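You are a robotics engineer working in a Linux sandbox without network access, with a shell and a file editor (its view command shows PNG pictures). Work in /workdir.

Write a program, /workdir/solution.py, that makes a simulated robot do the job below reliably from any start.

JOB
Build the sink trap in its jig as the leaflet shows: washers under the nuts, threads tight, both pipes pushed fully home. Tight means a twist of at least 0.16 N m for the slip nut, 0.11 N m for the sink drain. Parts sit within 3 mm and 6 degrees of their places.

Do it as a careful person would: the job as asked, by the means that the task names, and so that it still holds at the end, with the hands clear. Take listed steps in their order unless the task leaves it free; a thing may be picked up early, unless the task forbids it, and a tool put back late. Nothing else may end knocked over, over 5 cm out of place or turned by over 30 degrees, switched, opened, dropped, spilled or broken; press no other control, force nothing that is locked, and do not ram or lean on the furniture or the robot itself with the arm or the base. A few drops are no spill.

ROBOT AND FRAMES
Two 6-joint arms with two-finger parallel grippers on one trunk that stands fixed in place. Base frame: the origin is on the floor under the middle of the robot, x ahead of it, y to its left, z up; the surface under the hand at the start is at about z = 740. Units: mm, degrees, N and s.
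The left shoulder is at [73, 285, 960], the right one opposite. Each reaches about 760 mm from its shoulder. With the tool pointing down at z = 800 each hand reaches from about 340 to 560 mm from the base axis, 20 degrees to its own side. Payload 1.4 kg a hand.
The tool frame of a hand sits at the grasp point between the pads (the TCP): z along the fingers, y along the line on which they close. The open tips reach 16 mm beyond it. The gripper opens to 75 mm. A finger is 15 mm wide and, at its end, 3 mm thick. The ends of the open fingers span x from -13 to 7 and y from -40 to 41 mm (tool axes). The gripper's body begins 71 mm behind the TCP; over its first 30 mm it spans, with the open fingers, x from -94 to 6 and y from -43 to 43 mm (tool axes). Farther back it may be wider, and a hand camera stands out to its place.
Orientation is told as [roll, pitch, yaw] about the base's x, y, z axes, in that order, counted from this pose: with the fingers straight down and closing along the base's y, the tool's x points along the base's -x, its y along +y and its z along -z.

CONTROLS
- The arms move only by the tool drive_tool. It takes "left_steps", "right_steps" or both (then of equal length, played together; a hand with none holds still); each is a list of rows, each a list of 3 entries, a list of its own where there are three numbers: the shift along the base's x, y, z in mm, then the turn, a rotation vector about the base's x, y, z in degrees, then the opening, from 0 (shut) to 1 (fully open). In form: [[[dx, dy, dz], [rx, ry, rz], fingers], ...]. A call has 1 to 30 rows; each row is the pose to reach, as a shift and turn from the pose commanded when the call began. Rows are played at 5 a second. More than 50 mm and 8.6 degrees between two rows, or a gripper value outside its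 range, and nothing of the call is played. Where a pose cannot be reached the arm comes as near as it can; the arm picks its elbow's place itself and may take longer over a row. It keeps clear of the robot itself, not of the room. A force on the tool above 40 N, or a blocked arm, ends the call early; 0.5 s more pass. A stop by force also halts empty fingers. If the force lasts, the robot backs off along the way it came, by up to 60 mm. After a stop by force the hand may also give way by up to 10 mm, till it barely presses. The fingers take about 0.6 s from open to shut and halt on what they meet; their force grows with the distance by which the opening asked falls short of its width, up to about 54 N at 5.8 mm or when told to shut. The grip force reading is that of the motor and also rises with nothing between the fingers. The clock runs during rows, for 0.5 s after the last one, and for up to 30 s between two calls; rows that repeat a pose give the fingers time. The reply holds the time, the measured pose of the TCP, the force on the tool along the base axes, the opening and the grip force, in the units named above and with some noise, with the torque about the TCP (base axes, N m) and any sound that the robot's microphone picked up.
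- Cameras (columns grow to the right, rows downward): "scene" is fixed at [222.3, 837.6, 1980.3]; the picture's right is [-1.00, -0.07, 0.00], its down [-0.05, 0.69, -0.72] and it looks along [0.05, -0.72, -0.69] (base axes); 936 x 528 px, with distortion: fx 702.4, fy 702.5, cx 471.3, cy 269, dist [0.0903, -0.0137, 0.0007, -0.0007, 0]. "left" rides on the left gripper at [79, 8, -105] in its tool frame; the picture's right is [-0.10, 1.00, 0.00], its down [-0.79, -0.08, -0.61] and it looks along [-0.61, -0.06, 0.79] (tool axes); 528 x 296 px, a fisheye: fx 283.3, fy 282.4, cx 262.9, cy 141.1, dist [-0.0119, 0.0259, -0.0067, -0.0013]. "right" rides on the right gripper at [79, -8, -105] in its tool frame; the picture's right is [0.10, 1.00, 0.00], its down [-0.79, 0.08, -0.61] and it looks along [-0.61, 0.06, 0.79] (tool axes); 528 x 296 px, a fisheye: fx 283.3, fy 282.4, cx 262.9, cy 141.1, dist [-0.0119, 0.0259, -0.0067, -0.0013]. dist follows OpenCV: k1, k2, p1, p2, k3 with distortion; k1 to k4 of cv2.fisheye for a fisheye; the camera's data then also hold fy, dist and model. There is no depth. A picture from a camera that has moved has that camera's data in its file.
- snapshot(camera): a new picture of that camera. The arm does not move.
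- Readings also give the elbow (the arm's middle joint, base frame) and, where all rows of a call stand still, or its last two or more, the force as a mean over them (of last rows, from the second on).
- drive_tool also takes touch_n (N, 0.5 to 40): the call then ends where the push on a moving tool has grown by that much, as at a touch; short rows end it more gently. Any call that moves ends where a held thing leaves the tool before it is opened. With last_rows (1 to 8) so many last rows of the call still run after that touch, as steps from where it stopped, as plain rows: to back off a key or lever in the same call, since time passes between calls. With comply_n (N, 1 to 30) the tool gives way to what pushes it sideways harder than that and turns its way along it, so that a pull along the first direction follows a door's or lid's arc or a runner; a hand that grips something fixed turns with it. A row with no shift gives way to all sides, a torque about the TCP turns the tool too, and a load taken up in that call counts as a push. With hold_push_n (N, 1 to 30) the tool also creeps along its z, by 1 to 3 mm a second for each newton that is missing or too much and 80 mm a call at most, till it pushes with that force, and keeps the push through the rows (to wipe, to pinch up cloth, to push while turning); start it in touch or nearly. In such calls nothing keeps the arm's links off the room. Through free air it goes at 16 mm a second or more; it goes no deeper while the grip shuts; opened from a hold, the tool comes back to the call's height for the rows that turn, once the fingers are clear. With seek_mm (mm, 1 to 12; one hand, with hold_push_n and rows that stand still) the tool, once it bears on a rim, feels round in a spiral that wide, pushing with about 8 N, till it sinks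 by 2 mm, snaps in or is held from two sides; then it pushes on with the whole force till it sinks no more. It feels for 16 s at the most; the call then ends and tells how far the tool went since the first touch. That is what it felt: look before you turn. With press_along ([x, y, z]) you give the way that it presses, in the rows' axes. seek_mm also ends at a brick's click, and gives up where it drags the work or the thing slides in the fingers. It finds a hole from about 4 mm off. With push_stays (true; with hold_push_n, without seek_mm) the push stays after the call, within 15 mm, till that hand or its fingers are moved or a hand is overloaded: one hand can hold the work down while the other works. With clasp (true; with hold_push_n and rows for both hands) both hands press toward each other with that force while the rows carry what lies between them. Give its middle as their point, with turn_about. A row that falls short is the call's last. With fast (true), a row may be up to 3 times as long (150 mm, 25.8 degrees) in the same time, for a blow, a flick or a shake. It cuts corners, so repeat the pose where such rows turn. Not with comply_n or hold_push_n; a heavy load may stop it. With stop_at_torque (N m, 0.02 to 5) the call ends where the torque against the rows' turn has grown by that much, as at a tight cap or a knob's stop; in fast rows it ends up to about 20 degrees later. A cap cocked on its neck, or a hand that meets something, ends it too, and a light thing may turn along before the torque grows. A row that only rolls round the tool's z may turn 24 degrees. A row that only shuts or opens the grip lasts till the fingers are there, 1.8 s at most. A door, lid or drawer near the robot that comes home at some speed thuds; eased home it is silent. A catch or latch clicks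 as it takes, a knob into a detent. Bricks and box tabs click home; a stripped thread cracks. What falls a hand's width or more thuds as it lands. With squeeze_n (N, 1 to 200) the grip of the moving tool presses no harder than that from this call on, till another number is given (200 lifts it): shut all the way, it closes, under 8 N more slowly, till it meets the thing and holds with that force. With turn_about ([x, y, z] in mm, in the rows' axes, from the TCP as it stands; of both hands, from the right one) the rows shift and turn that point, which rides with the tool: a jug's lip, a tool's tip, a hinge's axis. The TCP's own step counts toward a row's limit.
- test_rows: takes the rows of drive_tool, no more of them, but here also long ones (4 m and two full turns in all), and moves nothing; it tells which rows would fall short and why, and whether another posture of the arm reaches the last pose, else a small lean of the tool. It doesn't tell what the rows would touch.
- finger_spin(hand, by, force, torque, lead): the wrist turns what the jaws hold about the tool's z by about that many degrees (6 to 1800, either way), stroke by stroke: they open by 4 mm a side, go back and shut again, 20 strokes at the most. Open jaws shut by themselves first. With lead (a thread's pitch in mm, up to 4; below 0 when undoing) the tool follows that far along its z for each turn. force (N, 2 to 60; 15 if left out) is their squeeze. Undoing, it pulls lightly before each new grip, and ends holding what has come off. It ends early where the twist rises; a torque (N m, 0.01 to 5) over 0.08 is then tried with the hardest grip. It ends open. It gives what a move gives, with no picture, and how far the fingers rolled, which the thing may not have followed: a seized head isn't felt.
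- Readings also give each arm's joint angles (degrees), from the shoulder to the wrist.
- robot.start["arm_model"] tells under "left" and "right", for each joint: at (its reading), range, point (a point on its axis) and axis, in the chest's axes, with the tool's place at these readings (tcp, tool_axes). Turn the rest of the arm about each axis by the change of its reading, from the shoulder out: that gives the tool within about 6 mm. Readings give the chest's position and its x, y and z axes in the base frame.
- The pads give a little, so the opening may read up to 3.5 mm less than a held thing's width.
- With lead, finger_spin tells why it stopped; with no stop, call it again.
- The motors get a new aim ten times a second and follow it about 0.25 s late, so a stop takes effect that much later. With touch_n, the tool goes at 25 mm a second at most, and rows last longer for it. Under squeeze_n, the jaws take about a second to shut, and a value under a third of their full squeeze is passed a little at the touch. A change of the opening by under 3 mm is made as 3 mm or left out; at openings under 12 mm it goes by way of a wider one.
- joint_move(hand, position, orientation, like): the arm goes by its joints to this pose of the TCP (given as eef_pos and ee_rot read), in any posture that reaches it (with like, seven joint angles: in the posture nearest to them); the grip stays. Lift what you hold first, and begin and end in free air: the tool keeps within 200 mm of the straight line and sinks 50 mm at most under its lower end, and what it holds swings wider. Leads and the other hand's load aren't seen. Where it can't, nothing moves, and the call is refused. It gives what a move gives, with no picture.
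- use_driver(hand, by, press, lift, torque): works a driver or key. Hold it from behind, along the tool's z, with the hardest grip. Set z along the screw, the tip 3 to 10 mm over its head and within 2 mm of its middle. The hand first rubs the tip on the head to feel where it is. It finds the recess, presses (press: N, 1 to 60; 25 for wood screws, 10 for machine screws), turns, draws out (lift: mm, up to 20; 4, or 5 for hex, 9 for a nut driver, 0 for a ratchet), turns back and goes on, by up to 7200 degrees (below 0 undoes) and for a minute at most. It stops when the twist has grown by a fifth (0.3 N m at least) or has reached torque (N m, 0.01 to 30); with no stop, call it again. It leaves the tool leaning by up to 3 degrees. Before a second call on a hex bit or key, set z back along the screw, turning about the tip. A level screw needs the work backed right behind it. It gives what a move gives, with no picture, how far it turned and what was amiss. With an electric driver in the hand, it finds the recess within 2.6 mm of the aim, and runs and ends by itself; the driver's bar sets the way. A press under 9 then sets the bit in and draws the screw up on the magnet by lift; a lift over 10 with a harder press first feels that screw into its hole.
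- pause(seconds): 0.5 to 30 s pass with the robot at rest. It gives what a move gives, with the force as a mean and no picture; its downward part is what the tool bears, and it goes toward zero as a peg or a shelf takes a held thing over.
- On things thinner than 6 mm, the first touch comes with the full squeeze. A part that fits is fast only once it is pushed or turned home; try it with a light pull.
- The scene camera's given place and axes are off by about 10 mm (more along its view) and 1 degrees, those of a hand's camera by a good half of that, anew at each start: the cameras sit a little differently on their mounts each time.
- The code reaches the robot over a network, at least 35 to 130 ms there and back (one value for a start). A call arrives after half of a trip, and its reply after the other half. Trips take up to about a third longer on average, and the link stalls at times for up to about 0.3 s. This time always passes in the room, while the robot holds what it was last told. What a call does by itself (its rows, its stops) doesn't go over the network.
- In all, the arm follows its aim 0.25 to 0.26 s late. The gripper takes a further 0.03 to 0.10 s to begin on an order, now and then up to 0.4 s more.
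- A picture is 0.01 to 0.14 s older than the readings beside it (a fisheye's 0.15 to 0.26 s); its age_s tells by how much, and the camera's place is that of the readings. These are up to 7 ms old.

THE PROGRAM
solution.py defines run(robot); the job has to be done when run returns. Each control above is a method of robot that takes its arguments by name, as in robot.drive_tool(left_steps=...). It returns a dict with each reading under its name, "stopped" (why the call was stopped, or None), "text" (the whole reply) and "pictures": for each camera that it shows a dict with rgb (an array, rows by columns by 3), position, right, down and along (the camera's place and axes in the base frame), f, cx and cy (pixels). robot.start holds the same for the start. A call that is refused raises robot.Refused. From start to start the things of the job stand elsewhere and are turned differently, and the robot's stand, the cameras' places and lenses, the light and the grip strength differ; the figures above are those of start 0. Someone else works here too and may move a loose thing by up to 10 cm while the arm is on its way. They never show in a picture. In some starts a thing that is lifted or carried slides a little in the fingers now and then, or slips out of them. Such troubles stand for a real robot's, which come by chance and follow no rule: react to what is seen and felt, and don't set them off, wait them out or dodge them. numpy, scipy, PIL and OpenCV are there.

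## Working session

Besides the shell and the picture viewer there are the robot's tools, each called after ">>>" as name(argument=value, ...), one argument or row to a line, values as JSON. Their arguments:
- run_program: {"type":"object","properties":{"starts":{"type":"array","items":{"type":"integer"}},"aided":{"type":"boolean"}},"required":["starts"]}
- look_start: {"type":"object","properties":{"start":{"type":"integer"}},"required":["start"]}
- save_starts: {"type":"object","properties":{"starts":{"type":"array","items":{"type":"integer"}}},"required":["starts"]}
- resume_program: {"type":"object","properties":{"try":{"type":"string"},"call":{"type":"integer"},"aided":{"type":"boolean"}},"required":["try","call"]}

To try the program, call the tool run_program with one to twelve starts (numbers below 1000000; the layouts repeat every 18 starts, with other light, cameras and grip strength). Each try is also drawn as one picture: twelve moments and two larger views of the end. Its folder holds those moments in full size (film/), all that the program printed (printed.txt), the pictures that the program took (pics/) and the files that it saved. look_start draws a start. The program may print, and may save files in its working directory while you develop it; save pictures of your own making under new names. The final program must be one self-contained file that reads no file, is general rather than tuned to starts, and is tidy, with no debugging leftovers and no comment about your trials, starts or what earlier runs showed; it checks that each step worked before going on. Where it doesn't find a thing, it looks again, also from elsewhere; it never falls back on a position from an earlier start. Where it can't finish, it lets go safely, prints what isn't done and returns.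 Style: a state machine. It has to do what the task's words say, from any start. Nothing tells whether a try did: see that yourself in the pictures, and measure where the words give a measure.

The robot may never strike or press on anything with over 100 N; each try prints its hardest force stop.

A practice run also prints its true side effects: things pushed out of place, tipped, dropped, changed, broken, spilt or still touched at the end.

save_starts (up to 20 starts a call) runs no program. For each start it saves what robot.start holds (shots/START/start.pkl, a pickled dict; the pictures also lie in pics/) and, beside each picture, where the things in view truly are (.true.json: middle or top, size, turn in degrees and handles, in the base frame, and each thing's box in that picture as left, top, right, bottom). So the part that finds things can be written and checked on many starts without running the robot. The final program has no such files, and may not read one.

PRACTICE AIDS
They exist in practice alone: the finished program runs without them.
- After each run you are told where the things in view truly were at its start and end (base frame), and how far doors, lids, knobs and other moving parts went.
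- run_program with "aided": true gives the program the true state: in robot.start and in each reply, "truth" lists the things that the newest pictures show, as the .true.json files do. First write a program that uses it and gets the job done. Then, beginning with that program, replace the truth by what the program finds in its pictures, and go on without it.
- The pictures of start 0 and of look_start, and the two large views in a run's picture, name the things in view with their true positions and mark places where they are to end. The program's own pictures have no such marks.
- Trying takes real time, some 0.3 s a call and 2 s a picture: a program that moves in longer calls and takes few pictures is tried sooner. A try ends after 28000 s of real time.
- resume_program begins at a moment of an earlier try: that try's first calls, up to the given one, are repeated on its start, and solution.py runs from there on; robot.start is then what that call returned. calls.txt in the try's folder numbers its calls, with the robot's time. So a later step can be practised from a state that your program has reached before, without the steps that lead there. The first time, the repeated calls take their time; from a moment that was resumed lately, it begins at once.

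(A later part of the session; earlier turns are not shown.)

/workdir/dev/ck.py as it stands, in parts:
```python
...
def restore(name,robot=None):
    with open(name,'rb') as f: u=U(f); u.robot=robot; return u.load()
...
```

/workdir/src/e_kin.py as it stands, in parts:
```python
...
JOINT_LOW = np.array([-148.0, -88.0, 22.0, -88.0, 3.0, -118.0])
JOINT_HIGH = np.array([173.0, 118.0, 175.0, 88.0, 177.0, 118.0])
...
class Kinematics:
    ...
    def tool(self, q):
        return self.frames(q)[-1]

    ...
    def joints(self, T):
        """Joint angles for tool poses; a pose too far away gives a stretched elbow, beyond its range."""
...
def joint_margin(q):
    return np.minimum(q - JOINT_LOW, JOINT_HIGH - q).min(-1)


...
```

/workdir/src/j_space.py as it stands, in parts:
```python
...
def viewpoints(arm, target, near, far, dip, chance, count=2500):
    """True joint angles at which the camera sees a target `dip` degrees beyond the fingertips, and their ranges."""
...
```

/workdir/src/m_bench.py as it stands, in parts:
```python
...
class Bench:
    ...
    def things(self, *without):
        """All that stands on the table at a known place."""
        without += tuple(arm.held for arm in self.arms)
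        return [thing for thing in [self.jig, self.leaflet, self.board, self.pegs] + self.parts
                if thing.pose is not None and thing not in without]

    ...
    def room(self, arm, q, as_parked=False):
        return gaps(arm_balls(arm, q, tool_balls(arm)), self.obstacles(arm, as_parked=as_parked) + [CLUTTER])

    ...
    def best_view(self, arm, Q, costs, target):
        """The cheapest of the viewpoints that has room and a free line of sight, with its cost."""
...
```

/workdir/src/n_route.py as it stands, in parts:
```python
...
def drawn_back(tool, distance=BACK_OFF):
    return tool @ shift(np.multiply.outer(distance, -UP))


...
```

```bash
cd /workdir; cat dev/brief.sh dev/sh.sh dev/strokes.sh; ls runs | grep 063; for s in 28 29 35; do echo == $s; W=170 dev/brief.sh 063 $s | head -60; done
```

```text
#!/bin/bash
# usage: brief.sh run start [from-call] [to-call]
grep "TROUBLE\|EXAMINED\|STOPPED\|SOUND\|CRASH\|PLAN.*None\|HALT${X:+\|$X}" /workdir/runs/$1_start$2/log.txt | awk -v a=${3:-0} -v b=${4:-99999} '$1>=a && $1<=b' | sed 's/; the commanded pose.*//; s/drive_tool stopped in //; s/bend \[\([^]]*\)\]//; s/EXAMINED/EX/; s/TROUBLE/!!/; s/slip //g; s/  */ /g' | cut -c1-${W:-110}
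#!/bin/bash
# usage: sh.sh run start from to [exclude]
awk -v a=$3 -v b=$4 '$1>=a && $1<=b' /workdir/runs/$1_start$2/log.txt | grep -v "STATE plan\|STATE choose\|STATE handle\|reached${5:+\|$5}" | sed 's/depth //; s/; the commanded pose.*//; s/slip //g; s/ cpu=.*//; s/  */ /g' | cut -c1-${W:-150}
#!/bin/bash
awk -v a=${3:-0} -v b=${4:-99999} '$1>=a&&$1<=b{ if(/STATE tighten/) printf "\n%s %s:",$1,$5; else if(/ grasp /&&on) printf " %s t%d s%s",$4,$5,$7; else if(/ stroke /){ if($5!=d) printf " |%.1f",$5; d=$5; printf " %.0f",$7*100; if($9<49.5&&$9>0||($9>53&&$9<56)) printf "(w%d)",$9} else if(/STOPPED/&&on) printf " STOP"; if(/STATE/) on=/tighten/}' /workdir/runs/$1_start$2/log.txt; echo
063_start27
063_start28
063_start29
063_start30
063_start31
063_start32
063_start33
063_start34
063_start35
063_start36
063_start41
063_start43
== 28
222 PLAN tailpiece None
304 EX trap bend -4.0 0.2 4.7 bend 510 -225 821 y-90 t5
317 !! the trap bend did not sit right
353 EX trap bend -0.7 0.7 1.2 bend 510 -225 817 y-90 t1
410 EX washer 1.2 0.5 0.4 washer 511 -184 882 y-70 t2
460 EX washer 1.5 0.7 0.8 washer 511 -263 864 y-54 t2
476 STOPPED row 23 (left hand): the held thing left the tool
476 !! the left arm was stopped on its way
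725 EX nut 0.0 0.0 0.0 nut 508 -181 878 y167 t4
868 EX nut 0.0 0.0 0.0 nut 509 -268 858 y130 t4
873 PLAN tailpiece None
873 !! the tailpiece is not where it should be
882 STOPPED row 22 (right hand): the arm was blocked
882 !! the right arm was stopped on its way
1079 SOUND heard snap
1087 EX tailpiece 0.6 0.3 1.2 tailpiece 512 -180 894 y-84 t4
1193 SOUND heard snap
1203 !! the right arm cannot reach that far
1204 !! the right arm cannot reach that far
1205 !! the right arm cannot reach that far
1206 !! the right arm cannot reach that far
1207 !! the right arm cannot reach that far
1208 !! the right arm cannot reach that far
1208 HALT
== 29
156 PLAN nut None
231 EX trap bend -0.9 0.9 2.1 bend 510 -125 817 y-90 t2
284 EX washer 1.6 0.5 0.4 washer 512 -86 884 y-74 t2
334 EX washer 0.9 1.1 5.3 washer 511 -165 863 y-68 t7
334 PLAN nut None
334 !! the nut is not where it should be
427 PLAN nut None
427 !! the nut is not where it should be
520 PLAN nut None
520 !! the nut is not where it should be
611 PLAN nut None
611 !! the nut is not where it should be
693 PLAN nut None
693 !! the nut is not where it should be
786 PLAN nut None
786 !! the nut is not where it should be
786 HALT
== 35
167 !! the jig is not to be seen
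169 STOPPED row 4 (left hand): the arm was blocked
175 !! the jig is not to be seen
182 !! the jig is not to be seen
185 STOPPED row 9 (left hand): the arm was blocked
191 !! the jig is not to be seen
251 EX trap bend -0.0 0.8 1.0 bend 379 -414 817 y-135 t0
301 EX washer 0.8 0.3 0.2 washer 410 -385 881 y-103 t3
351 EX washer 0.2 0.8 0.3 washer 352 -442 864 y-92 t2
480 EX nut 0.0 0.0 0.0 nut 411 -383 878 y-47 t4
598 !! the nut does not get tight
604 EX nut -3.5 2.3 1.7 nut 352 -442 862 y-35 t1
616 STOPPED row 9 (right hand): the held thing left the tool
616 !! the hand was stopped while turning the nut
626 EX nut -3.3 1.7 1.8 nut 350 -439 863 y-35 t3
640 STOPPED row 9 (right hand): the held thing left the tool
640 !! the hand was stopped while turning the nut
649 EX nut -4.7 1.8 2.3 nut 348 -442 860 y-35 t2
676 !! the nut does not get tight
682 EX nut -3.1 1.8 1.9 nut 348 -444 858 y-36 t4
695 STOPPED row 5 (right hand): the held thing left the tool
695 !! the hand was stopped while turning the nut
704 EX nut -3.9 1.2 2.3 nut 347 -442 859 y-35 t3
727 EX nut 0.0 0.0 0.0 nut 347 -443 858 y-36 t4
791 !! the tailpiece does not go home
798 EX tailpiece 2.3 0.6 2.6 tailpiece 413 -380 891 y62 t174
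821 STOPPED row 4 (right hand): the arm was blocked
823 !! the tailpiece does not go home
831 EX tailpiece 3.5 0.7 2.0 tailpiece 412 -379 891 y61 t173
856 STOPPED row 1 (right hand): the arm was blocked
857 !! the tailpiece does not go home
867 EX tailpiece 2.7 0.7 4.4 tailpiece 413 -379 891 y62 t173
892 !! the tailpiece does not go home
899 EX tailpiece 1.9 1.4 2.0 tailpiece 413 -379 891 y61 t173
922 STOPPED row 4 (right hand): the force on the tool passed its limit at 40 N (the readings are from after the stop)
924 !! the tailpiece does not go home
936 EX tailpiece 2.9 1.4 2.9 tailpiece 413 -379 891 y61 t173
959 !! the tailpiece does not go home
959 HALT
```

```bash
cd /workdir; cat src/m_bench.py
```

```text
# ---------------------------------------------------------------- the bench: what stands where, and getting about

BALL_POINTS = np.vstack([np.eye(3), -np.eye(3)])
PARKED = HOME + [-30.0, 0, 0, 0, 0, 0]
CLUTTER = Thing('whatever may lie on the table', Shape([Box((-2000, -2000, 0), (2000, 2000, 65))], (0, 0, 0), 3000), pose=shift(0, 0, TABLE_Z))


class Bench:
    def __init__(self, robot):
        self.arms = []
        self.arms += [Arm(robot, 'left', self.arms), Arm(robot, 'right', self.arms)]
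        self.chance = np.random.default_rng(0)
        self.jig = Thing('jig', JIG, BROWN, is_round=False)
        self.leaflet = Thing('leaflet', LEAFLET)
        self.board = Thing('peg board', BOARD, WOOD, is_round=False)
        self.pegs = Thing('pegs', PEGS)
        self.parts = make_parts(self.jig)
        self.bare_spots = np.zeros((0, 3))
        self.sightings, self.pictures, self.shunned = [], [], []

    def things(self, *without):
        """All that stands on the table at a known place."""
        without += tuple(arm.held for arm in self.arms)
        return [thing for thing in [self.jig, self.leaflet, self.board, self.pegs] + self.parts
                if thing.pose is not None and thing not in without]

    def holder(self, part):
        return next((arm for arm in self.arms if arm.held is part), None)

    def loose_parts(self):
        return [part for part in self.parts if part in self.things() and not part.fitted]

    def due(self):
        """The first part of the leaflet that is not done."""
        return next((part for part in self.parts if not part.done), None)

    def is_on_site(self, part):
        """Whether a loose part lies where the trap is to stand, or right beside that."""
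        site = apply(self.jig.pose, plane_grid(np.arange(-78, 79, 6.0), np.arange(-32, 53, 6.0), 25).reshape(-1, 3))
        return part.distance(site).min() < 30

    def neighbours(self, part):
        """The other loose parts near a part or near the jig, the nearest first."""
        apart = {other: min(norm(other.middle - part.middle) - part.shape.radius, norm(other.middle - self.jig.middle) - 80)
                 for other in self.loose_parts() if other is not part}
        return sorted((other for other in apart if apart[other] < other.shape.radius + 70), key=apart.get)

    def obstacles(self, arm, *without, as_parked=False):
        """What an arm has to keep clear of; as_parked takes the other arm to be out of the way if its hand is empty."""
        other = arm.other
        if as_parked and other.held is None:
            return self.things(*without) + [TRUNK] + self.parked_arm(other)
        return self.things(*without) + [TRUNK] + ball_things(arm_balls(other, other.joints(), tool_balls(other)))

    @functools.lru_cache(maxsize=None)
    def parked_arm(self, arm):
        return ball_things(arm_balls(arm, PARKED, hand_balls(arm.side, FULL_OPENING)))

    @functools.lru_cache(maxsize=None)
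    def meeting_places(self, arm, count=30000):
        """Poses of the tool, between the two arms, in which it could hold out a part, with their costs."""
        tools = shift(self.chance.uniform([260, -170, 880], [520, 170, 1130], (count, 3)))
        tools[:, :3, :3] = Rotation.from_quat(self.chance.normal(size=(count, 4))).as_matrix()
        costs = posture_cost(arm.links.joints(tools), 10)
        usable = np.flatnonzero(costs < 28)[:2500]
        return tools[usable], costs[usable]

    def free_spots(self, part, aside, count=8):
        """Places on the bare table, spread out and near the robot, where a part could be put down."""
        spots, others = self.bare_spots, self.things(part)
        room = np.min([other.distance(spots + 8 * UP) - (70 if other is self.jig else 35) for other in others + [TRUNK]], 0)
        ranges = np.array([np.linalg.norm((spots - arm.links.base)[:, :2], axis=1) for arm in self.arms])
        costs = np.where(room > part.shape.radius, np.abs(ranges - 420).min(0) + (0.2 if aside else 1) * ranges.max(0), np.inf)
        chosen = []
        while len(chosen) < count and np.isfinite(costs).any():
            chosen.append(spots[np.argmin(costs)])
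            costs[np.linalg.norm(spots - chosen[-1], axis=1) < 75] = np.inf
        return chosen

    def room(self, arm, q, as_parked=False):
        return gaps(arm_balls(arm, q, tool_balls(arm)), self.obstacles(arm, as_parked=as_parked) + [CLUTTER])

    def distaste(self, arm, Q):
        """A cost for postures like those in which this arm has just had trouble."""
        return sum(50 * np.exp(-np.linalg.norm(Q - q, axis=-1) / 20) for hand, q in self.shunned if hand is arm)

    # -- moving

    def go(self, arm, q):
        """Take an arm through free air to true joint angles."""
        arm.drift = np.zeros(6)
        for clutter, room, slope in (([CLUTTER], 30, 0.2), ([CLUTTER], ROOMY, 0.12), ([], ROOMY, 0.1), ([], 18, 0.04), ([], 15, 0.0)):
            path = find_path(arm, arm.joints(), q, tool_balls(arm), self.obstacles(arm) + clutter, room, slope, self.chance)
            if path is not None:
                break
        else:
            raise Trouble('there is no free way for the %s arm' % arm.name)
        note('path', arm, path, room, slope)
        for via in path:
            self.get_in_step(arm)
            before = arm.q
            if arm.follow(arm.eased(arm.q, arm.readings_for(via)), rest=int(via is path[-1])):
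                raise Trouble('the %s arm was stopped on its way' % arm.name)
        arm.learn_lag(np.abs(arm.q - before) > 3)
        self.get_in_step(arm)

    def get_in_step(self, arm):
        if not arm.in_step and gaps(arm_balls(arm, arm.joints(), tool_balls(arm)), self.obstacles(arm)) > 12:
            arm.jump(arm.q)

    def park(self, arm):
        if arm.held is None and travel(arm.joints(), PARKED) > 60:
            self.go(arm, PARKED)

    # -- looking

    def look(self, arm):
        picture = arm.look()
        self.label(picture)
        return picture

    def screens(self, arm, *without):
        """What may hide things from an arm's camera."""
        other, camera = arm.other, (arm.tool() @ arm.seat)[:3, 3]
        hand = moved_balls(other.tool(), hand_balls(other.side, other.opening)) + [0, 0, 0, 3.0]
        things = self.things(self.leaflet, self.pegs, *without) + [ball_thing(hand)]
        return [thing for thing in things if norm(thing.middle - camera) < thing.shape.radius + 260]

    def label(self, picture):
        """Class a picture's pixels by colour, leaving out the white of the leaflet, the jig's labels and the robot."""
        picture.hues = colours(picture)
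        picture.kind = picture.hues.copy()
        into, other = inv(picture.pose), picture.arm.other
        for thing, faces in ((self.jig, JIG_LABELS), (self.leaflet, [LEAFLET_FACE])):
            for face in faces if thing.pose is not None else ():
                picture.paint(picture.kind, apply(into @ thing.pose, face), UNKNOWN)
        balls = moved_balls(into, arm_balls(other, other.true_joints(picture.other_q), hand_balls(other.side, FULL_OPENING)))
        for ball in balls[balls[:, 2] > 2 * balls[:, 3]]:
            radius = 1.15 * picture.focal[0] * ball[3] / norm(ball[:3])
            cv2.circle(picture.kind, np.round(picture.project(ball[:3])).astype(int), int(radius) + 2, UNKNOWN, -1)

    def recalibrate(self):
        self.jig.pose = calibrate(self.arms, self.sightings, self.jig.pose)
        for picture in self.pictures:
            picture.place()

    def best_view(self, arm, Q, costs, target):
        """The cheapest of the viewpoints that has room and a free line of sight, with its cost."""
        for batch in np.array_split(np.argsort(costs)[:400], 16):
            for i in batch[self.room(arm, Q[batch], True) > ROOMY + 8] if len(batch) else ():
                eye = (arm.links.tool(Q[i]) @ arm.seat)[:3, 3]
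                sight = np.linspace(target + 35 * unit(eye - target), eye, 40)
                if all(thing.distance(sight).min() > 9 for thing in self.things() if norm(thing.middle - target) > 30):
                    return costs[i], arm, Q[i]
        return np.inf, arm, None

    def aim_at(self, target, seen=(), near=170.0, square_to=(0, 0, 0)):
        """Bring a camera close to a point, away from the camera places `seen`. Returns its arm, or None."""
        options = []
        for arm in self.arms:
            Q, ranges = viewpoints(arm, target, near, near + 280, 8, self.chance)
            sides = unit((arm.links.tool(Q) @ arm.seat)[:, :3, 3] - target)
            costs = ranges + 0.1 * travel(arm.q, Q) + 150 * np.maximum(0.6 - sides[:, 2], 0) + 300 * np.abs(sides @ square_to)
            for eye in seen:
                costs += 500 * np.maximum(0.55 - np.linalg.norm(sides - unit(eye - target), axis=1), 0)
            options.append(self.best_view(arm, Q, costs, target) if arm.held is None else (np.inf, arm, None))
        _, arm, q = min(options, key=lambda option: option[0])
        if q is None:
            return None
        self.park(arm.other)
        self.go(arm, q)
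        return arm

    def look_at(self, target, times, known=(), near=170.0):
        """Take close pictures of a point, from other sides than the known ones, till there are so many."""
        taken = []
        for _ in range(times - len(known)):
            arm = self.aim_at(target, [picture.pose[:3, 3] for picture in [*known, *taken]], near)
            if arm:
                taken.append(self.look(arm))
        return taken

    def sweep(self, look, offset=0.0):
        """Swing each arm over the table, high up. Returns the pictures taken on the way."""
        pictures = []
        for arm in self.arms:
            self.park(arm.other)
            for k, azimuth in enumerate(np.arange(-40 if arm.side < 0 else -100, 61, 20) + offset):
                q = np.array([azimuth, -16, 112, 62, 90, 0.0] if k % 2 else [azimuth, 0, 103, 84, 90, 0.0])
                if self.room(arm, q) > ROOMY + 5:
                    self.go(arm, q)
                    pictures.append(look(arm))
        return pictures

    # -- the jig and the arms' calibration

    def find_jig(self):
        for arm in self.arms:
            if seat_camera(arm, [p for p in self.pictures if p.arm is arm]) < 0.7:
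                raise Trouble('the %s camera does not show its own fingers' % arm.name)
        for picture in self.pictures:
            picture.place()
        found = [(*search_jig(picture), picture) for picture in self.pictures]
        support, sighting, picture = max(found, key=lambda one: one[0])
        if support < 0.62:
            raise Trouble('the jig was not found')
        self.jig.pose = picture.pose @ sighting.T
        self.sightings = [sighting for support, sighting, picture in found
                          if support > 0.62 and norm((picture.pose @ sighting.T - self.jig.pose)[:3, 3]) < 90]
        self.recalibrate()
        for picture in self.pictures:
            self.label(picture)
        self.leaflet.pose = find_leaflet(self.calibrated_pictures(), self.jig.pose)

    def calibrated_pictures(self):
        return [p for p in self.pictures if any(sighting.arm is p.arm for sighting in self.sightings)]

    def study_jig(self, arm, count=7):
        """Look at the jig in postures that differ as much as they can, to learn how the arm stands."""
        self.park(arm.other)
        target = self.jig.middle
        Q, ranges = viewpoints(arm, target, 230, 640, 14, self.chance, 8000)
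        for _ in range(count if len(Q) else 0):
            used = [sighting.q for sighting in self.sightings if sighting.arm is arm] + [arm.q]
            q = self.best_view(arm, Q, 0.25 * ranges - cdist(Q * [1.5, 1.5, 1.5, 1, 1, 1], np.multiply(used, [1.5, 1.5, 1.5, 1, 1, 1])).min(1), target)[2]
            if q is None:
                break
            self.go(arm, q)
            picture = self.look(arm)
            self.pictures.append(picture)
            T = inv(picture.pose) @ self.jig.pose
            outline = Outline(picture, JIG, T, spacing=5)
            guesses = [(U, ((8, 6, 4), (3, 2))) for U in slid(outline, T, 40 if len(used) < 4 else 15, 2)] if outline.count > 30 else []
            support, sighting = sight_jig(picture, guesses)
            if support < 0.62:
                support, sighting = search_jig(picture)
            if support > 0.62:
                self.sightings.append(sighting)
                self.jig.pose = calibrate(self.arms, self.sightings, self.jig.pose)

    # -- the parts

    def find_board(self, pictures):
        """Find the peg board, whose pegs face the same way as the jig's labels."""
        self.identify([self.board], pictures)
        if self.board.pose is not None:
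            self.pegs.pose = self.board.pose @ rot_z(0 if self.board.pose[:3, 0] @ self.jig.pose[:3, 0] > 0 else 180)

    def note_bare_table(self, pictures):
        view = TopView(pictures, TABLE, self.jig.pose, 0, 150)
        bare = cv2.erode((view.map > 0).astype(np.uint8), np.ones((31, 31), np.uint8), borderValue=0) > 0
        self.bare_spots = view.points[::7, ::7][bare[::7, ::7]]

    def level_for(self, thing, point):
        """The height over the table at which a thing would rest at this point: on a peg, the board or the jig's plate."""
        bases = [(self.pegs, 22.0)] * (thing.colour in (BLUE, RED)) + [(self.board, 14.0), (self.jig, 10.1)]
        for base, height in bases:
            if base in self.things(thing) and base.distance(np.array([[point[0], point[1], TABLE_Z + height - 3]]))[0] < 0:
                return height
        return 0.0

    def top_view(self, pictures, colour):
        view = TopView(pictures, colour, self.jig.pose, 20 if colour in (BLUE, RED) else 15, 330)
        for thing in self.things(self.jig, self.board, self.pegs):
            view.erase(thing, 8)
        return view

    def judge(self, thing, guess, pictures, reach=20.0, least=0.25, thorough=True):
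        """Fit a loose thing from a guess. Its score suffers if it would hover, or sink into something."""
        others = self.things(self.leaflet, thing)
        score, pose = locate(thing, guess, pictures, [other for other in others if other is not self.pegs], reach, least,
                             self.chance if thorough else None)
        skin = apply(pose, thing.shape.surface(3.0))
        gap = gaps(np.hstack([skin, 0 * skin[:, :1]]), others)
        return score - 0.015 * max(abs(gap) - 5, 0), pose

    def grounded(self, thing, pose):
        """A fitted pose set right in tilt and height, as far as the thing evidently lies flat on something."""
        middle, up = apply(pose, thing.shape.middle), pose[2, :3]
        for peg in apply(self.pegs.pose, PEG_TOPS) if thing.colour in (BLUE, RED) and self.pegs.pose is not None else ():
            if norm((peg - middle)[:2]) < 16:
                return shift(peg)
        for tilt in thing.tilts:
            normal = rot_x(tilt)[2, :3]
            if thing.is_round:
                normal = apply(rot_z(heading(up) - heading(normal)), normal)
            if angle_between(up, normal) < 6:
                pose = about(middle, swing(pose[:3, :3] @ normal, UP)) @ pose
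                break
        skin = apply(pose, thing.shape.surface(1.5))
        lowest = skin[skin[:, 2] < skin[:, 2].min() + 0.7].mean(0)
        drop = skin[:, 2].min() - TABLE_Z - self.level_for(thing, lowest)
        return shift(0, 0, -drop * (abs(drop) < 10)) @ pose

    def polish(self, thing, score, pose, pictures):
        """Try to better a weak fit by starting again from poses near it."""
        for k in range(30):
            if score > 0.75:
                break
            jolt = nudge(self.chance.normal(size=6) * [4, 4, 3, 12, 12, 15] * self.chance.uniform(0.3, 1.3) * (k > 0))
            guess = about(apply(pose, thing.shape.middle), jolt) @ pose
            score, pose = max((score, pose), self.judge(thing, guess, pictures, 12.0, thorough=k % 8 == 0), key=lambda fitted: fitted[0])
        return score, pose

    def identify(self, wanted, pictures):
        """Set the poses of those wanted things that the pictures show."""
        views, found = {colour: self.top_view(pictures, colour) for colour in {thing.colour for thing in wanted}}, []
        for kind in {thing.shape: thing for thing in wanted}.values():
            for tilt in kind.tilts:
                for guess in views[kind.colour].places_for(kind, tilt, 2 if kind.shape.radius > 60 else 3 + len(wanted)):
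                    guess = shift(0, 0, self.level_for(kind, apply(guess, kind.shape.middle))) @ guess
                    score, pose = self.judge(kind, guess, pictures, thorough=False)
                    found.append((score - 0.04 * (tilt != kind.tilts[0]), pose, kind.shape))

        def is_vacant(pose, shape):
            return all(np.mean(part.distance(apply(pose, shape.surface(8.0))) < 6) < 0.25 for part in self.parts if part in self.things())

        tried = []
        for score, pose, shape in sorted(found, key=lambda one: -one[0]):
            thing = next((thing for thing in wanted if thing.shape is shape and thing.pose is None), None)
            if thing and score > 0.25 and tried.count(shape) < 4 and is_vacant(pose, shape):
                tried.append(shape)
                if shape.radius < 60:
                    score, pose = self.polish(thing, score, pose, pictures)
                if score > (0.52 if shape.radius < 60 else 0.45):
                    thing.pose = self.grounded(thing, pose)

    def look_closer(self, pictures, times):
        """Take close pictures of whatever the pictures show that is not accounted for. Returns them."""
        view, taken = self.top_view(pictures, NEUTRAL), []
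        disc = stencil(plane_grid(*[np.arange(-17, 18)] * 2, 0).reshape(-1, 3)[:, :2] * 0.9, view.CELL, 12)
        spots = [T[:3, 3] + 18 * UP for score, T in view.best_places(lambda yaw: disc, [0], 12, 42) if score > 0.22]
        for spot in sorted(spots, key=lambda spot: -spot[1]):
            near = [p for p in taken if norm(p.pose[:3, 3] - spot) < 260 and p.shows(p.pixels(spot + 25 * BALL_POINTS)).all()]
            taken += self.look_at(spot, times, near)
        return self.without_trap(taken)

    def without_trap(self, pictures):
        """Blank out the white and chrome of what has been built so far."""
        skins = [apply(part.pose, part.shape.surface(8.0)) for part in self.parts if part.fitted]
        for picture in pictures if skins else ():
            covered, points = np.zeros_like(picture.kind), apply(inv(picture.pose), np.vstack(skins))
            for point in points[points[:, 2] > 30]:
                cv2.circle(covered, np.round(picture.project(point)).astype(int), int(9 * picture.focal[0] / norm(point)) + 2, 1, -1)
            picture.kind[(covered > 0) & (picture.kind == NEUTRAL)] = UNKNOWN
        return pictures

    def forget_moved(self, pictures):
        """Forget the places of loose things that the pictures show to have gone."""
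        for thing in self.things(self.jig, self.leaflet, self.pegs, *[part for part in self.parts if part.fitted]):
            view = TopView(pictures, thing.colour, self.jig.pose, thing.middle[2] - TABLE_Z, 330)
            near = np.linalg.norm(view.points - thing.middle, axis=-1) < thing.shape.radius
            under = view.map[near][thing.distance(view.points[near]) < (0 if thing is self.board else 4)]
            note('log', 'still there', thing.name, np.mean(under > -0.3))
            if thing is self.board and np.mean(under > -0.3) < 0.7:
                self.board.pose = self.pegs.pose = None
            elif thing is not self.board and np.mean(under > -0.3) < 0.15:
                thing.lose(thing.middle)

    def take_stock(self, pictures):
        """Find all the things whose places are not known, beginning with these pictures."""
        self.forget_moved(self.without_trap(pictures))
        if self.board.pose is None:
            self.find_board(pictures)
        self.identify([part for part in self.missing() if part.shape.radius > 60 or part.colour in (BLUE, RED)], pictures)
        pictures = pictures + self.look_closer(pictures, 2)
        self.identify(self.missing(), pictures)
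        self.note_bare_table(pictures)

    def missing(self):
        return [part for part in self.parts if part.pose is None]
```

```bash
cd /workdir; dev/sh.sh 063 28 1150 1210 | tail -42; echo; dev/sh.sh 063 35 140 195 | tail -50
```

```text
1170 shaken 0
1171 #gauge r jig 0.93/351 bend 0.97/34 washer 0.00/0 washer 0.00/0 nut 0.66/29 nut 0.62/42 tailpiece 0.74/23 arm 0.93/74 drift [ 0.1 0. -0. 0.2 -0. 0
1171 look -21.0 side 0.7 tilt 6.6 F [ 2. -0. 1.] roll 3.7
1172 shaken 0
1173 #gauge r jig 0.96/395 bend 0.89/28 washer 0.00/0 washer 0.00/0 nut 0.89/57 nut 0.67/21 tailpiece 0.27/11 arm 0.97/75 drift [ 0. 0. 0.1 -0. 0.1 -0
1173 look -5.5 side 0.1 tilt 0.5 F [2. 1. 1.] roll 4.1
1174 shaken 0
1175 #gauge r jig 0.95/404 bend 0.97/29 washer 0.00/0 washer 0.00/0 nut 0.92/61 nut 0.79/19 tailpiece 0.22/9 arm 0.99/73 drift [-0.1 0.1 0.1 -0.1 0.1 
1175 look -1.2 side 1.2 tilt 1.3 F [0. 0. 2.] roll 3.7
1176 #gauge r jig 0.94/405 bend 0.97/29 washer 0.00/0 washer 0.00/0 nut 0.89/62 nut 0.84/19 tailpiece 0.22/9 arm 0.97/72 drift [-0. 0. 0. -0. -0. 0.] 
1176 look -1.1 side 1.3 tilt 1.3 F [0. 0. 2.] roll 3.7
1177 STATE push_home wall arm t=2170
1177 grasp 375.68 right 18.72 32.0 0
1181 #gauge r jig 1.00/45 bend 0.00/0 washer 0.00/1 washer 0.00/0 nut 0.60/85 nut 0.00/0 tailpiece 0.85/27 arm 0.81/75 drift [ 0. 0.1 0.1 0.5 0.3 -0.4
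1186 #gauge r jig 0.72/102 bend 0.00/0 washer 0.00/1 washer 0.00/0 nut 0.58/52 nut 0.00/0 tailpiece 0.81/31 arm 0.90/73 drift [-0.2 -0.3 -0.1 -0.1 0. 
1186 spin 0.67
1187 push 4.0 True [3. 1. 5.] [ 0.19 -0.05 0.02] -0.33 [-0.8 0.2 1.3 -0.2 -0.1 0.1]
1188 push 8.0 True [ 2. -1. 9.] [ 0.28 -0.07 0.02] -0.33 [-1.1 0.3 1.7 -0.2 -0.1 0.2]
1189 #gauge r jig 0.85/101 bend 0.00/0 washer 0.00/1 washer 0.00/0 nut 0.67/49 nut 0.00/0 tailpiece 0.81/48 arm 0.96/73 drift [ 0.2 0.1 0. -0.2 -0.7 0
1190 push 12.0 True [-3. -1. 13.] [ 0.34 -0.2 0.02] -0.74 [-0.4 -0.6 0.5 -0.1 0.1 -0.1]
1191 push 16.0 True [ 0. -2. 18.] [ 0.47 -0.19 0.04] -0.74 [-0.9 -0.2 1. -0.1 0.1 -0.1]
1192 #gauge r jig 0.94/96 bend 0.00/0 washer 0.00/1 washer 0.00/0 nut 0.75/53 nut 0.00/0 tailpiece 0.74/47 arm 0.96/74 drift [-0.1 0.1 0. -0.2 -0.1 0.
1193 SOUND heard snap
1193 push 20.0 True [-0. -1. 22.] [ 0.44 -0.27 0.05] -1.21 [-0.2 -2.1 -1. -0. 0.2 -0.3]
1194 push 24.0 True [-0. -1. 25.] [ 0.43 -0.33 0.14] -1.21 [-1.6 -2.1 -3.8 -0.2 1. -0.4]
1196 #gauge r jig 0.83/110 bend 0.00/3 washer 0.00/0 washer 0.00/0 nut 0.36/53 nut 0.00/3 tailpiece 0.97/29 arm 0.91/74 drift [-0.2 -0.2 -0. 0.3 0.5 0
1196 roll -2.6 2.84
1202 #gauge r jig 0.99/107 bend 0.00/0 washer 0.00/1 washer 0.00/0 nut 0.65/51 nut 0.00/0 tailpiece 0.93/27 arm 0.97/73 drift [-0. -0. -0. 0.1 0.1 -0.
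1202 roll 0.61 0.89
1203 TROUBLE the right arm cannot reach that far
1203 STATE recover wall arm t=2203
1204 TROUBLE the right arm cannot reach that far
1204 STATE recover wall arm t=2204
1205 TROUBLE the right arm cannot reach that far
1205 STATE recover wall arm t=2205
1206 TROUBLE the right arm cannot reach that far
1206 STATE recover wall arm t=2206
1207 TROUBLE the right arm cannot reach that far
1207 STATE recover wall arm t=2207
1208 TROUBLE the right arm cannot reach that far
1208 STATE recover wall arm t=2208
1208 HALT

157 #gauge l bend 0.95/356 drift [ 0. -0. -0. -0. -0. 0.] bend [ 0.5 0.4 -0.1 0. -0. 0.1]
158 closed 41.9 43 56.2
161 #gauge l bend 0.92/312 drift [0. 0. 0. 0. 0. 0.] bend [-0.1 0.1 0.1 0.2 0.1 0. ]
162 PLAN trap bend place l z117 t90 j3=45 o22
162 STATE bring trap bend t=388
165 #gauge l jig 0.00/0 bend 0.93/320 drift [-0. -0. -0. -0. -0. -0.] bend [-0.1 0.2 0.3 1.8 1. 0.1]
165 look -68.9 side 2.2 tilt 1.7 F [-0. 2. 1.] roll -6.3
166 #gauge l jig 0.00/0 bend 0.84/319 drift [0. 0. 0. 0. 0. 0.] bend [0. 0. 0. 0.2 0.2 0. ]
166 look -68.8 side 2.4 tilt 1.9 F [-0. 2. 1.] roll -6.3
167 #gauge l jig 0.00/0 bend 0.84/321 drift [-0. -0. -0. -0. -0. -0.] bend [-0. 0. 0. 0. 0. 0.]
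167 look -68.8 side 2.4 tilt 1.9 F [-0. 2. 1.] roll -6.3
167 TROUBLE the jig is not to be seen
167 STATE recover trap bend t=395
169 STOPPED drive_tool stopped in row 4 (left hand): the arm was blocked
170 #gauge l bend 0.85/321 drift [-0. -0. -0. -0. -0. -0.] bend [ 0. -0. 0. 0. 0. 0.]
170 PLAN trap bend place l z117 t91 j3=45 o22
170 STATE bring trap bend t=399
173 #gauge l jig 0.00/0 bend 0.83/318 drift [0. 0. 0. 0. 0. 0.] bend [-0. -0. 0. -0.1 0.1 0. ]
173 look -78.5 side 2.1 tilt 0.3 F [ 2. -4. 0.] roll -6.3
174 #gauge l jig 0.00/0 bend 0.84/319 drift [0. 0. 0. 0. 0. 0.] bend [ 0. -0. 0. -0. -0. -0.]
174 look -78.5 side 2.1 tilt 0.3 F [ 2. -4. 0.] roll -6.3
175 #gauge l jig 0.00/0 bend 0.84/319 drift [0. 0. 0. 0. 0. 0.] bend [ 0. -0. -0. 0. -0. 0.]
175 look -78.5 side 2.1 tilt 0.3 F [ 2. -4. 0.] roll -6.3
175 TROUBLE the jig is not to be seen
175 STATE recover trap bend t=402
178 #gauge l bend 0.83/319 drift [0. 0. 0. 0. 0. 0.] bend [-0. 0. 0. 0. 0. 0.]
178 PLAN trap bend place l z117 t91 j3=45 o22
178 STATE bring trap bend t=405
180 #gauge l jig 0.00/0 bend 0.85/319 drift [0. 0. 0. 0. 0. 0.] bend [ 0. -0. -0. 0. -0. -0.]
180 look -71.0 side 3.2 tilt 0.2 F [ 2. -4. -1.] roll -6.3
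181 #gauge l jig 0.00/0 bend 0.85/319 drift [-0. -0. -0. -0. -0. -0.] bend [ 0. 0. -0. -0. -0. -0.]
181 look -71.0 side 3.2 tilt 0.2 F [ 2. -4. -1.] roll -6.3
182 #gauge l jig 0.00/0 bend 0.86/319 drift [0. 0. 0. 0. 0. 0.] bend [-0. -0. 0. -0. 0. 0.]
182 look -71.0 side 3.2 tilt 0.2 F [ 2. -4. -1.] roll -6.3
182 TROUBLE the jig is not to be seen
182 STATE recover trap bend t=408
185 STOPPED drive_tool stopped in row 9 (left hand): the arm was blocked
186 #gauge l bend 0.86/319 drift [0. 0. 0. 0. 0. 0.] bend [-0. -0. 0. 0. 0. 0.]
186 PLAN trap bend place l z117 t91 j3=45 o22
186 STATE bring trap bend t=414
189 #gauge l jig 0.00/0 bend 0.85/319 drift [0. 0. 0. 0. 0. 0.] bend [ 0. 0. -0. -0. -0. -0.]
189 look -77.7 side 3.2 tilt 0.3 F [ 1. -2. 1.] roll -6.3
190 #gauge l jig 0.00/0 bend 0.84/320 drift [0. 0. 0. 0. 0. 0.] bend [-0. -0. 0. -0. -0. -0.]
190 look -77.7 side 3.2 tilt 0.4 F [ 1. -2. 1.] roll -6.3
191 #gauge l jig 0.00/0 bend 0.84/320 drift [-0. -0. -0. -0. -0. -0.] bend [-0. -0. 0. -0. 0. 0.]
191 look -77.7 side 3.2 tilt 0.4 F [ 1. -2. 1.] roll -6.3
191 TROUBLE the jig is not to be seen
191 STATE recover trap bend t=418
194 #gauge l bend 0.86/319 drift [0. 0. 0. 0. 0. 0.] bend [-0. -0. 0. 0. -0. 0.]
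194 PLAN trap bend pass>r z97 | place r z97 t0 j3=105 o14
```

```bash
cd /workdir; cat src/e_kin.py | sed -n 1,90p; cat > dev/t1.py <<'E'
from ck import *
job,st=restore('/workdir/runs/063_start28/ck_1203_recover.pkl')
b=job.bench
for a in b.arms: print(a.name,a.q,a.joints(),joint_margin(a.q),a.tool()[:3,3],a.opening,a.fingers)
a=b.arms[1]
for d in (0,10,25,45):
    print(d,a.links.joints(drawn_back(a.tool(),d)))
print(JOINT_LOW,JOINT_HIGH)
print(b.jig.pose)
E
cd dev; python t1.py
```

```text
# ---------------------------------------------------------------- arm kinematics

TOOL_DOWN = np.diag([-1.0, 1.0, -1.0, 1.0])
JOINT_LOW = np.array([-148.0, -88.0, 22.0, -88.0, 3.0, -118.0])
JOINT_HIGH = np.array([173.0, 118.0, 175.0, 88.0, 177.0, 118.0])
WRIST_TO_TCP = np.array([44.0, 0.0, 166.3])
UPPER_ARM, FOREARM, WRIST_LINK = 264.0, np.array([-60.0, 0.0, 245.0]), 74.0
STIFFNESS = np.radians([80.0, 80.0, 80.0, 10.0, 10.0, 10.0])  # N m per degree


class Kinematics:
    """One arm's links. side is +1 for the right arm and -1 for its mirror image, the left one."""

    def __init__(self, side):
        self.side = side
        self.base = np.array([60.0, -300.0 * side, 960.0])

    def frames(self, q):
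        s, q = self.side, np.moveaxis(np.asarray(q, float), -1, 0)
        F = [shift(self.base) @ rot_z(s * q[0])]
        for link in (shift(20, 0, 0) @ rot_y(q[1]), shift(0, 0, UPPER_ARM) @ rot_y(q[2]), shift(FOREARM) @ rot_y(q[3]),
                     shift(0, 0, WRIST_LINK) @ rot_x(s * (q[4] - 90)), rot_z(s * q[5]), shift(WRIST_TO_TCP)):
            F.append(F[-1] @ link)
        return F

    def tool(self, q):
        return self.frames(q)[-1]

    def axes(self, F):
        signs = (self.side, 1, 1, 1, self.side, self.side)
        return [sign * f[..., :3, column] for f, sign, column in zip(F, signs, (2, 1, 1, 1, 0, 2))]

    def jacobian(self, q, point):
        """Shift of a point that rides with the tool (mm) and turn of the tool (degrees) for each degree of each joint."""
        F = self.frames(q)
        axes = np.array(self.axes(F))
        return np.hstack([np.radians(np.cross(axes, point - np.array([f[:3, 3] for f in F[:6]]))), axes]).T

    def gravity(self, q):
        """Rough torque of the arm's weight on each joint, N m."""
        F = self.frames(q)
        masses = ((1, 1.3, (0, 0, 132, 1)), (2, 1.0, (-50, 0, 130, 1)), (3, 0.45, (0, 0, 55, 1)), (5, 1.0, (10, 0, 60, 1)))
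        middles = [(k, mass, F[k] @ middle) for k, mass, middle in masses]
        torques = []
        for j, axis in enumerate(self.axes(F)):
            moment = sum(mass * (middle - F[j][..., 3]) for k, mass, middle in middles if k >= j)
            torques.append(9.81e-3 * (axis[..., 1] * moment[..., 0] - axis[..., 0] * moment[..., 1]))
        return np.stack(torques, -1)

    def joints(self, T):
        """Joint angles for tool poses; a pose too far away gives a stretched elbow, beyond its range."""
        s = self.side
        wrist = T[..., :3, 3] - T[..., :3, :3] @ WRIST_TO_TCP - self.base
        azimuth = np.degrees(np.arctan2(wrist[..., 1], wrist[..., 0]))
        M = rot_z(-azimuth) @ T
        sway = np.degrees(np.arcsin(np.clip(-M[..., 1, 2], -1, 1)))
        pitch = (np.degrees(np.arctan2(M[..., 0, 2], M[..., 2, 2])) + 60) % 360 - 60
        roll = np.degrees(np.arctan2(M[..., 1, 0], M[..., 1, 1]))
        r = np.hypot(wrist[..., 0], wrist[..., 1]) - 20 - WRIST_LINK * np.sin(np.radians(pitch))
        z = wrist[..., 2] - WRIST_LINK * np.cos(np.radians(pitch))
        a, b = UPPER_ARM, norm(FOREARM)
        cosine = (r * r + z * z - a * a - b * b) / (2 * a * b)
        bend = np.arccos(np.clip(cosine, -1, 1))
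        shoulder = np.degrees(np.arctan2(r, z) - np.arctan2(b * np.sin(bend), a + b * np.cos(bend)))
        elbow = np.degrees(bend + np.arctan2(-FOREARM[0], FOREARM[2])) - 100 * np.maximum(cosine - 1, 0)
        return np.stack([s * azimuth, shoulder, elbow, pitch - shoulder - elbow, 90 + s * sway, s * roll], -1)


def joint_margin(q):
    return np.minimum(q - JOINT_LOW, JOINT_HIGH - q).min(-1)


# How an arm truly stands differs from its readings by joint offsets, by the give of its gears under the
# motors' torque, and by their play.
ARM_ERROR_SPREAD = np.array([2.5] * 6 + [0.02, 0.03, 0.04, 0.3, 0.3, 0.2] + [0.08, 0.02, 0.02, 0.05, 0.06, 0.06])


def arm_bends(errors, gravity, lead):
    give, play = errors[6:12] + [0.06, 0.06, 0.06, 0.5, 0.5, 0.5], errors[12:] + [0.08, 0, 0, 0, 0.02, 0.02]
    torque = gravity - [0, 9, 5, 0, 0, 0] - STIFFNESS * lead
    return errors[:6] + give * torque - play * np.clip(np.divide(lead, [0.25, 1.2, 0.8, 0.7, 0.7, 0.5]), -1, 1)
left [-28.53 -12.66  98.44  71.82  89.    -1.5 ] [-30.38 -12.43  97.85  69.6   90.01  -0.24] 16.183560178497714 [ 287.81  433.78 1060.77] 52.1 0.6933333333333334
right [  3.82  52.09  48.4   84.44  74.58 -87.02] [  4.93  52.55  47.32  79.05  74.62 -85.38] 3.5637615002532783 [ 540.42 -256.77  891.65] 45.1 0.6
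0 [  4.93  52.55  47.32  79.05  74.62 -85.38]
10 [  4.61  52.87  44.52  81.6   74.62 -85.7 ]
25 [  4.14  53.82  39.46  85.85  74.61 -86.19]
45 [  3.51  56.65  29.6   93.06  74.6  -86.85]
[-148.  -88.   22.  -88.    3. -118.] [173. 118. 175.  88. 177. 118.]
[[   0.03    1.      0.    538.05]
 [  -1.      0.03    0.   -211.42]
 [   0.      0.      1.    740.28]
 [   0.      0.      0.      1.  ]]
```

```bash
cd /workdir; ls runs/063_start35 | grep -v ck_ | head; grep -n "^16[5-9] \|^18[3-5] " runs/063_start35/calls.txt | cut -c1-250; grep -n "thread" runs/063_start*/log.txt | sed 's/runs.063_//; s/.log.txt//' | awk '{printf "%s %s %s | ",$1,$3,$4} END{print ""}' | sed 's/start\([0-9]*\):[0-9]*:/s\1:/g'
```

```text
calls.txt
film
film.png
g
lag.txt
log.txt
pics
printed.txt
solution.py
165:165 395.0 s snapshot
166:166 395.3 s snapshot
167:167 395.5 s snapshot
168:168 396.7 s drive_tool
169:169 398.6 s drive_tool
183:183 410.1 s drive_tool
184:184 411.4 s drive_tool
185:185 414.3 s drive_tool
s27:425 set_on_thread slip | s27:551 set_on_thread slip | s27:663 look_for_thread tailpiece | s27:667 0.6 -1.26 | s27:670 0.7 -2.62 | s27:1150 set_on_thread sink | s28:589 set_on_thread slip | s28:748 set_on_thread slip | s28:868 look_for_thread tailpiece | s28:871 0.77 0.99 | s28:873 0.84 2.05 | s28:959 look_for_thread tailpiece | s28:961 0.77 -1.38 | s28:963 0.86 -2.31 | s30:328 set_on_thread slip | s30:460 set_on_thread slip | s30:586 look_for_thread tailpiece | s30:589 0.69 -1.39 | s30:592 0.75 -3.37 | s31:315 set_on_thread slip | s31:495 set_on_thread slip | s31:604 look_for_thread tailpiece | s31:607 0.59 1.72 | s31:609 0.7 2.88 | s31:1531 set_on_thread sink | s32:299 set_on_thread slip | s32:427 set_on_thread slip | s32:566 look_for_thread tailpiece | s32:571 0.7 1.16 | s32:573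 0.73 2.48 | s33:390 set_on_thread slip | s33:536 set_on_thread slip | s33:680 look_for_thread tailpiece | s33:683 0.58 -1.25 | s33:685 0.69 -2.91 | s33:1229 set_on_thread sink | s34:341 set_on_thread slip | s34:480 set_on_thread slip | s34:613 look_for_thread tailpiece | s34:617 0.76 1.23 | s34:622 0.79 2.44 | s35:379 set_on_thread slip | s35:499 set_on_thread slip | s35:727 look_for_thread tailpiece | s36:365 set_on_thread slip | s36:521 set_on_thread slip | s41:358 set_on_thread slip | s41:496 set_on_thread slip | s41:693 look_for_thread tailpiece | s41:697 0.75 2.17 | s41:699 0.77 4.09 | s43:367 set_on_thread slip | s43:494 set_on_thread slip | s43:611 look_for_thread tailpiece | s43:615 0.77 -1.74 | s43:620 0.76 -3.4 | s43:1031 set_on_thread sink | 
```

```bash
cd /workdir; grep -n "def thread_vote" -A32 src/*.py | cut -d- -f3- | cut -c1-190; cat src/g_models.py
```

```text
src/i_find.py:204:def thread_vote(picture, T, others):
    """Above zero if the tailpiece, at pose T in the camera's frame, shows its thread at its upper end.

    The thread breaks the streaks of light that run along the smooth tube.
    """
    eye = inv(T)[:3, 3]
    around = np.radians(heading(eye)) + np.arcsin(np.linspace(-0.75, 0.75, 21))[:, None]
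    light = np.log(picture.rgb.astype(np.float32).mean(2) + 25)
    breaks = []
    for heights in (85 - np.arange(6, 22, 0.5), np.arange(6, 22, 0.5)):
        P = apply(T, np.stack(np.broadcast_arrays(16 * np.cos(around), 16 * np.sin(around), heights), -1))
        uv = picture.project(P)
        seen = picture.shows(uv)
        for shape, U in others:
            seen &= ~shape.hides(apply(inv(U), P.reshape(-1, 3)), inv(U)[:3, 3]).reshape(seen.shape)
        strips = sample(light, uv)[seen.all(1)]
        if len(strips) < 10:
            return 0.0
        steps = np.sqrt(np.abs(strips[:, 4:] - strips[:, :-4]) + 0.004).mean(0) ** 2
        breaks.append(steps[4:15].max() / (steps[19:].mean() + 0.02))
    return float(np.log(breaks[0] / breaks[1]))


# ---------------------------------------------------------------- the jig and the parts
# Each part's frame has z up as it is assembled, and its origin at its lowest point.

TABLE, NEUTRAL, WOOD, BROWN, BLUE, RED, UNKNOWN = range(7)
WHITE, CHROME = 7, 8  # two kinds of NEUTRAL


def rectangle(x0, x1, y0, y1, z):
    return [(x0, y0, z), (x1, y0, z), (x1, y1, z), (x0, y1, z), (x0, y0, z)]


def jig_shape():
    """The jig, with x from SINK to WALL and its labels toward -y."""
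    plate, wall, cheek = 10.1, 85.8, 76.5
    solids, lines = [Box((-110, -60, 0), (110, 60, plate))], [rectangle(-110, 110, -60, 60, z) for z in (0, plate)]
    for s in (-1, 1):
        solids += [Box((s * 58.1, -32, plate), (s * 78.2, 32, wall - 1.7)), Box((s * 61, -32, plate), (s * 78.2, 32, wall))]
        lines += [rectangle(s * 19.8, s * 60.6, -53, -38.1, plate), rectangle(s * 61, s * 78.2, -32, 32, wall),
                  [(s * 78.2, -32, plate), (s * 78.2, 32, plate)]]
        for u in (-1, 1):
            solids.append(Box((s * 31.15, u * 17.9, plate), (s * 78.2, u * 32, cheek - 1.7)))
            lines += [[(s * 78.2, u * 32, wall), (s * 78.2, u * 32, plate), (s * 31.15, u * 32, plate),
                       (s * 31.15, u * 32, cheek), (s * 58.1, u * 32, cheek)],
                      [(s * 31.15, u * 32, plate), (s * 31.15, u * 17.9, plate), (s * 31.15, u * 17.9, cheek - 2.9)],
                      [(s * 31.15, u * 32, cheek), (s * 31.15, u * 20.8, cheek)]]
    return Shape(solids + [Lines(*lines)], (0, 0, 30), 130, 1.5)


def turned_shape(profile, rings, hue=None):
    profile = np.array(profile, float)
    (radius, top), bottom = profile.max(0), profile[:, 1].min()
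    return Shape([Turned(profile, profile[rings])], (0, 0, (top + bottom) / 2), np.hypot(radius, (top - bottom) / 2) + 1, 0.6, hue)


def bend_leg(length):
    profile = [(14, 0), (17.5, 0), (17.5, length - 30), (21.5, length - 28), (21.5, length), (20, length),
               (20, length - 3), (16.2, length - 3.1), (16.2, length - 26), (14, length - 26)]
    return Turned(profile, profile[3:6])


def pipe(length):
    return Turned([(14, 0), (16, 0), (16, length), (14, length)], [(16, length), (14, length)])


JIG = jig_shape()
BEND = Shape([(Elbow(40, 17.5, 180), shift(0, 0, 57.5) @ rot_x(-90)), (bend_leg(72.5), shift(-40, 0, 57.5)),
              (bend_leg(52.5), shift(40, 0, 57.5))], (0, 0, 70), 90)
WALL_ARM = Shape([(pipe(45), shift(0, 0, 45) @ rot_x(180)), (Elbow(30, 16, 90), shift(30, 0, 45) @ rot_x(90) @ rot_z(90)),
                  (pipe(125), shift(30, 0, 75) @ rot_y(90))], (70, 0, 50), 105)
TAILPIECE = turned_shape([(14, 0), (16, 0), (16, 73.5), (16, 85), (14, 85)], [0, 1, 2, 3, 4])
NUT = turned_shape([(22, 0), (25.5, 0), (25.5, 18), (24.5, 20), (16.85, 20), (16.85, 16.6), (22, 16.6)], [0, 1, 3, 4, 5])
DRAIN = turned_shape([(16.5, 0), (20, 0), (20, 37), (29, 37), (29, 39), (18, 39), (16.5, 36.5)], [0, 1, 3, 4, 5])
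FLANGE = turned_shape([(16.8, 0), (29, 0), (29, 6.7), (25.2, 11.7), (21.5, 16), (16.8, 16)], [0, 1, 2, 5])
WASHER = turned_shape([(16.5, 0), (18.1, 0), (19, 9.8), (16.5, 9.8)], [0, 1, 2, 3], BLUE)
GASKET = turned_shape([(10.6, 0), (13, 0), (13, 7.3), (16, 7.3), (16, 9.8), (10.6, 9.8)], [0, 1, 3, 4, 5], RED)
STRAINER = turned_shape([(0, 0), (16.5, 0), (16.5, 12), (21, 12), (21, 13.5), (3, 13.5), (3, 21), (6.3, 21), (6.3, 31.5),
                         (4.3, 33.5), (0, 33.5)], [1, 4, 7, 9])
BOARD = Shape([Box((-110, -67.5, 0), (110, 67.5, 14)), Lines(*[rectangle(-110, 110, -67.5, 67.5, z) for z in (0, 14)])],
              (0, 0, 7), 130, 1.5)
PEG_TOPS = np.array([(x, -35, 22.0) for x in (-75, -5, 65)])
PEGS = Shape([(Turned([(0, 14), (r, 14), (r, top), (0, top)], []), shift(x, y, 0))
              for x, y, r, top in ((-75, -35, 17, 22), (-5, -35, 17, 22), (65, -35, 14, 22), (65, -35, 9, 25), (-75, 30, 13, 34))],
             (0, 0, 20), 110)
LEAFLET = Shape([(Box((-225, 0, 0), (225, 150, 340)), rot_x(-30))], (0, 150, 110), 300, 3.0)
LEAFLET_FACE = apply(rot_x(-33), [(-222, 0, 0), (222, 0, 0), (222, 0, 340), (-222, 0, 340)])
JIG_LABELS = [np.array(rectangle(s * 17, s * 64, -56, -35, 10)[:4], float) for s in (-1, 1)]
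```

```bash
cd /workdir; dev/sh.sh 063 35 727 760 gauge | head -30; grep STOCK runs/063_start35/log.txt; cat > dev/t1.py <<'E'
from ck import *
job,st=restore(glob.glob('/workdir/runs/063_start35/ck_727_look*')[0])
b=job.bench; p=job.part
print(p.pose, p.middle)
for arm in b.arms:
    Q,r=viewpoints(arm,p.middle,170,450,8,b.chance); print(arm.name,len(Q))
    if len(Q):
        print((b.room(arm,Q,True)>ROOMY+8).sum(), b.best_view(arm,Q,r,p.middle))
for t in b.things(): print(t.name,t.middle)
E
cd dev; python t1.py; grep -n "def viewpoints" -A16 ../src/*.py | cut -d- -f3-
```

```text
727 STATE examine nut t=1285
727 EXAMINED nut 0.0 0.0 0.0 bend [-4.3 0.2 -0.2 0.7 4.2 0. ] nut 347 -443 858 y-36 t4
727 STATE look_for_thread tailpiece t=1285
727 PLAN tailpiece pick r z54 t22 j3=80 o8 | place r z55 t65 j3=114 o22
731 spotted tailpiece 0.57 [ 0.8 0.6 0.3 -0.5 0.4 -0.1]
740 closed 30.8 32 56.5
742 PLAN tailpiece place r z55 t66 j3=114 o22
742 STATE bring tailpiece t=1304
746 look -52.5 side 2.7 tilt 0.6 F [-0. -1. 0.] roll 3.1
746 STATE insert tailpiece t=1316
750 look -46.2 side 0.6 tilt 12.4 F [-0. -0. -1.] roll 3.1
752 look -43.5 side 0.6 tilt 12.4 F [ 0. -0. -1.] roll 3.1
753 advance 0 -38.5 side 1.7 tilt 13.0 F [ 0. -1. -0.] roll 3.1
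754 advance 0 -35.9 side 0.5 tilt 12.5 F [-1. 0. 0.] roll 3.1
755 advance 0 -33.1 side 1.2 tilt 12.1 F [ 1. 2. -0.] roll 3.1
756 look -33.2 side 1.4 tilt 12.1 F [ 1. 2. -0.] roll 3.0
757 shaken 0
758 look -18.9 side 2.4 tilt 4.7 F [-2. -2. -0.] roll -3.7
759 shaken 0
760 look -3.2 side 2.1 tilt 2.0 F [ 1. -1. -0.] roll -4.3
125 STOCK board:216,-623,747/0 bend:552,-354,760/86 washe:249,-547,766/0 washe:196,-594,766/0 nut:699,-231,750/0 nut:656,9,750/0 tailp:377,-600,755/89 arm:144,-846,755/90 flang:669,-134,748/0 gaske:144,-640,766/0 drain:406,17,759/0 strai:80,-528,756/0
[[   0.8     0.     -0.6   403.  ]
 [  -0.6    -0.     -0.8  -566.17]
 [  -0.      1.      0.    756.  ]
 [   0.      0.      0.      1.  ]] [ 377.56 -600.22  756.  ]
left 0
right 1818
791 (inf, <core.Arm object at 0x7f8499be8690>, None)
jig [ 364.17 -412.07  770.1 ]
leaflet [ 545.84 -755.26  850.  ]
peg board [ 216.48 -623.61  747.  ]
pegs [ 216.48 -623.61  760.  ]
trap bend [ 363.2 -412.2  821.4]
slip washer [ 387.63 -386.47  885.21]
slip washer [ 332.07 -441.41  860.06]
slip nut [ 387.93 -386.59  883.16]
slip nut [ 332.58 -442.02  857.38]
tailpiece [ 377.56 -600.22  756.  ]
wall arm [ 144.39 -846.3   756.  ]
wall flange [ 669.77 -134.63  748.  ]
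gasket [ 144.64 -640.6   766.9 ]
sink drain [406.16  17.29 759.5 ]
strainer [  80.03 -528.67  756.75]
../src/j_space.py:133:def viewpoints(arm, target, near, far, dip, chance, count=2500):
    """True joint angles at which the camera sees a target `dip` degrees beyond the fingertips, and their ranges."""
    R = outward(heading(target - arm.links.base) + chance.uniform(-55, 55, count), chance.uniform(-25, 45, count),
                chance.uniform(-45, 45, count))
    ranges = chance.uniform(near, far, count)
    seen = apply(arm.seat @ rot_x(dip), ranges[:, None] * UP)
    Q = arm.links.joints(shift(target) @ R @ shift(-seen))
    usable = joint_margin(Q) > 4
    return Q[usable], ranges[usable]
```

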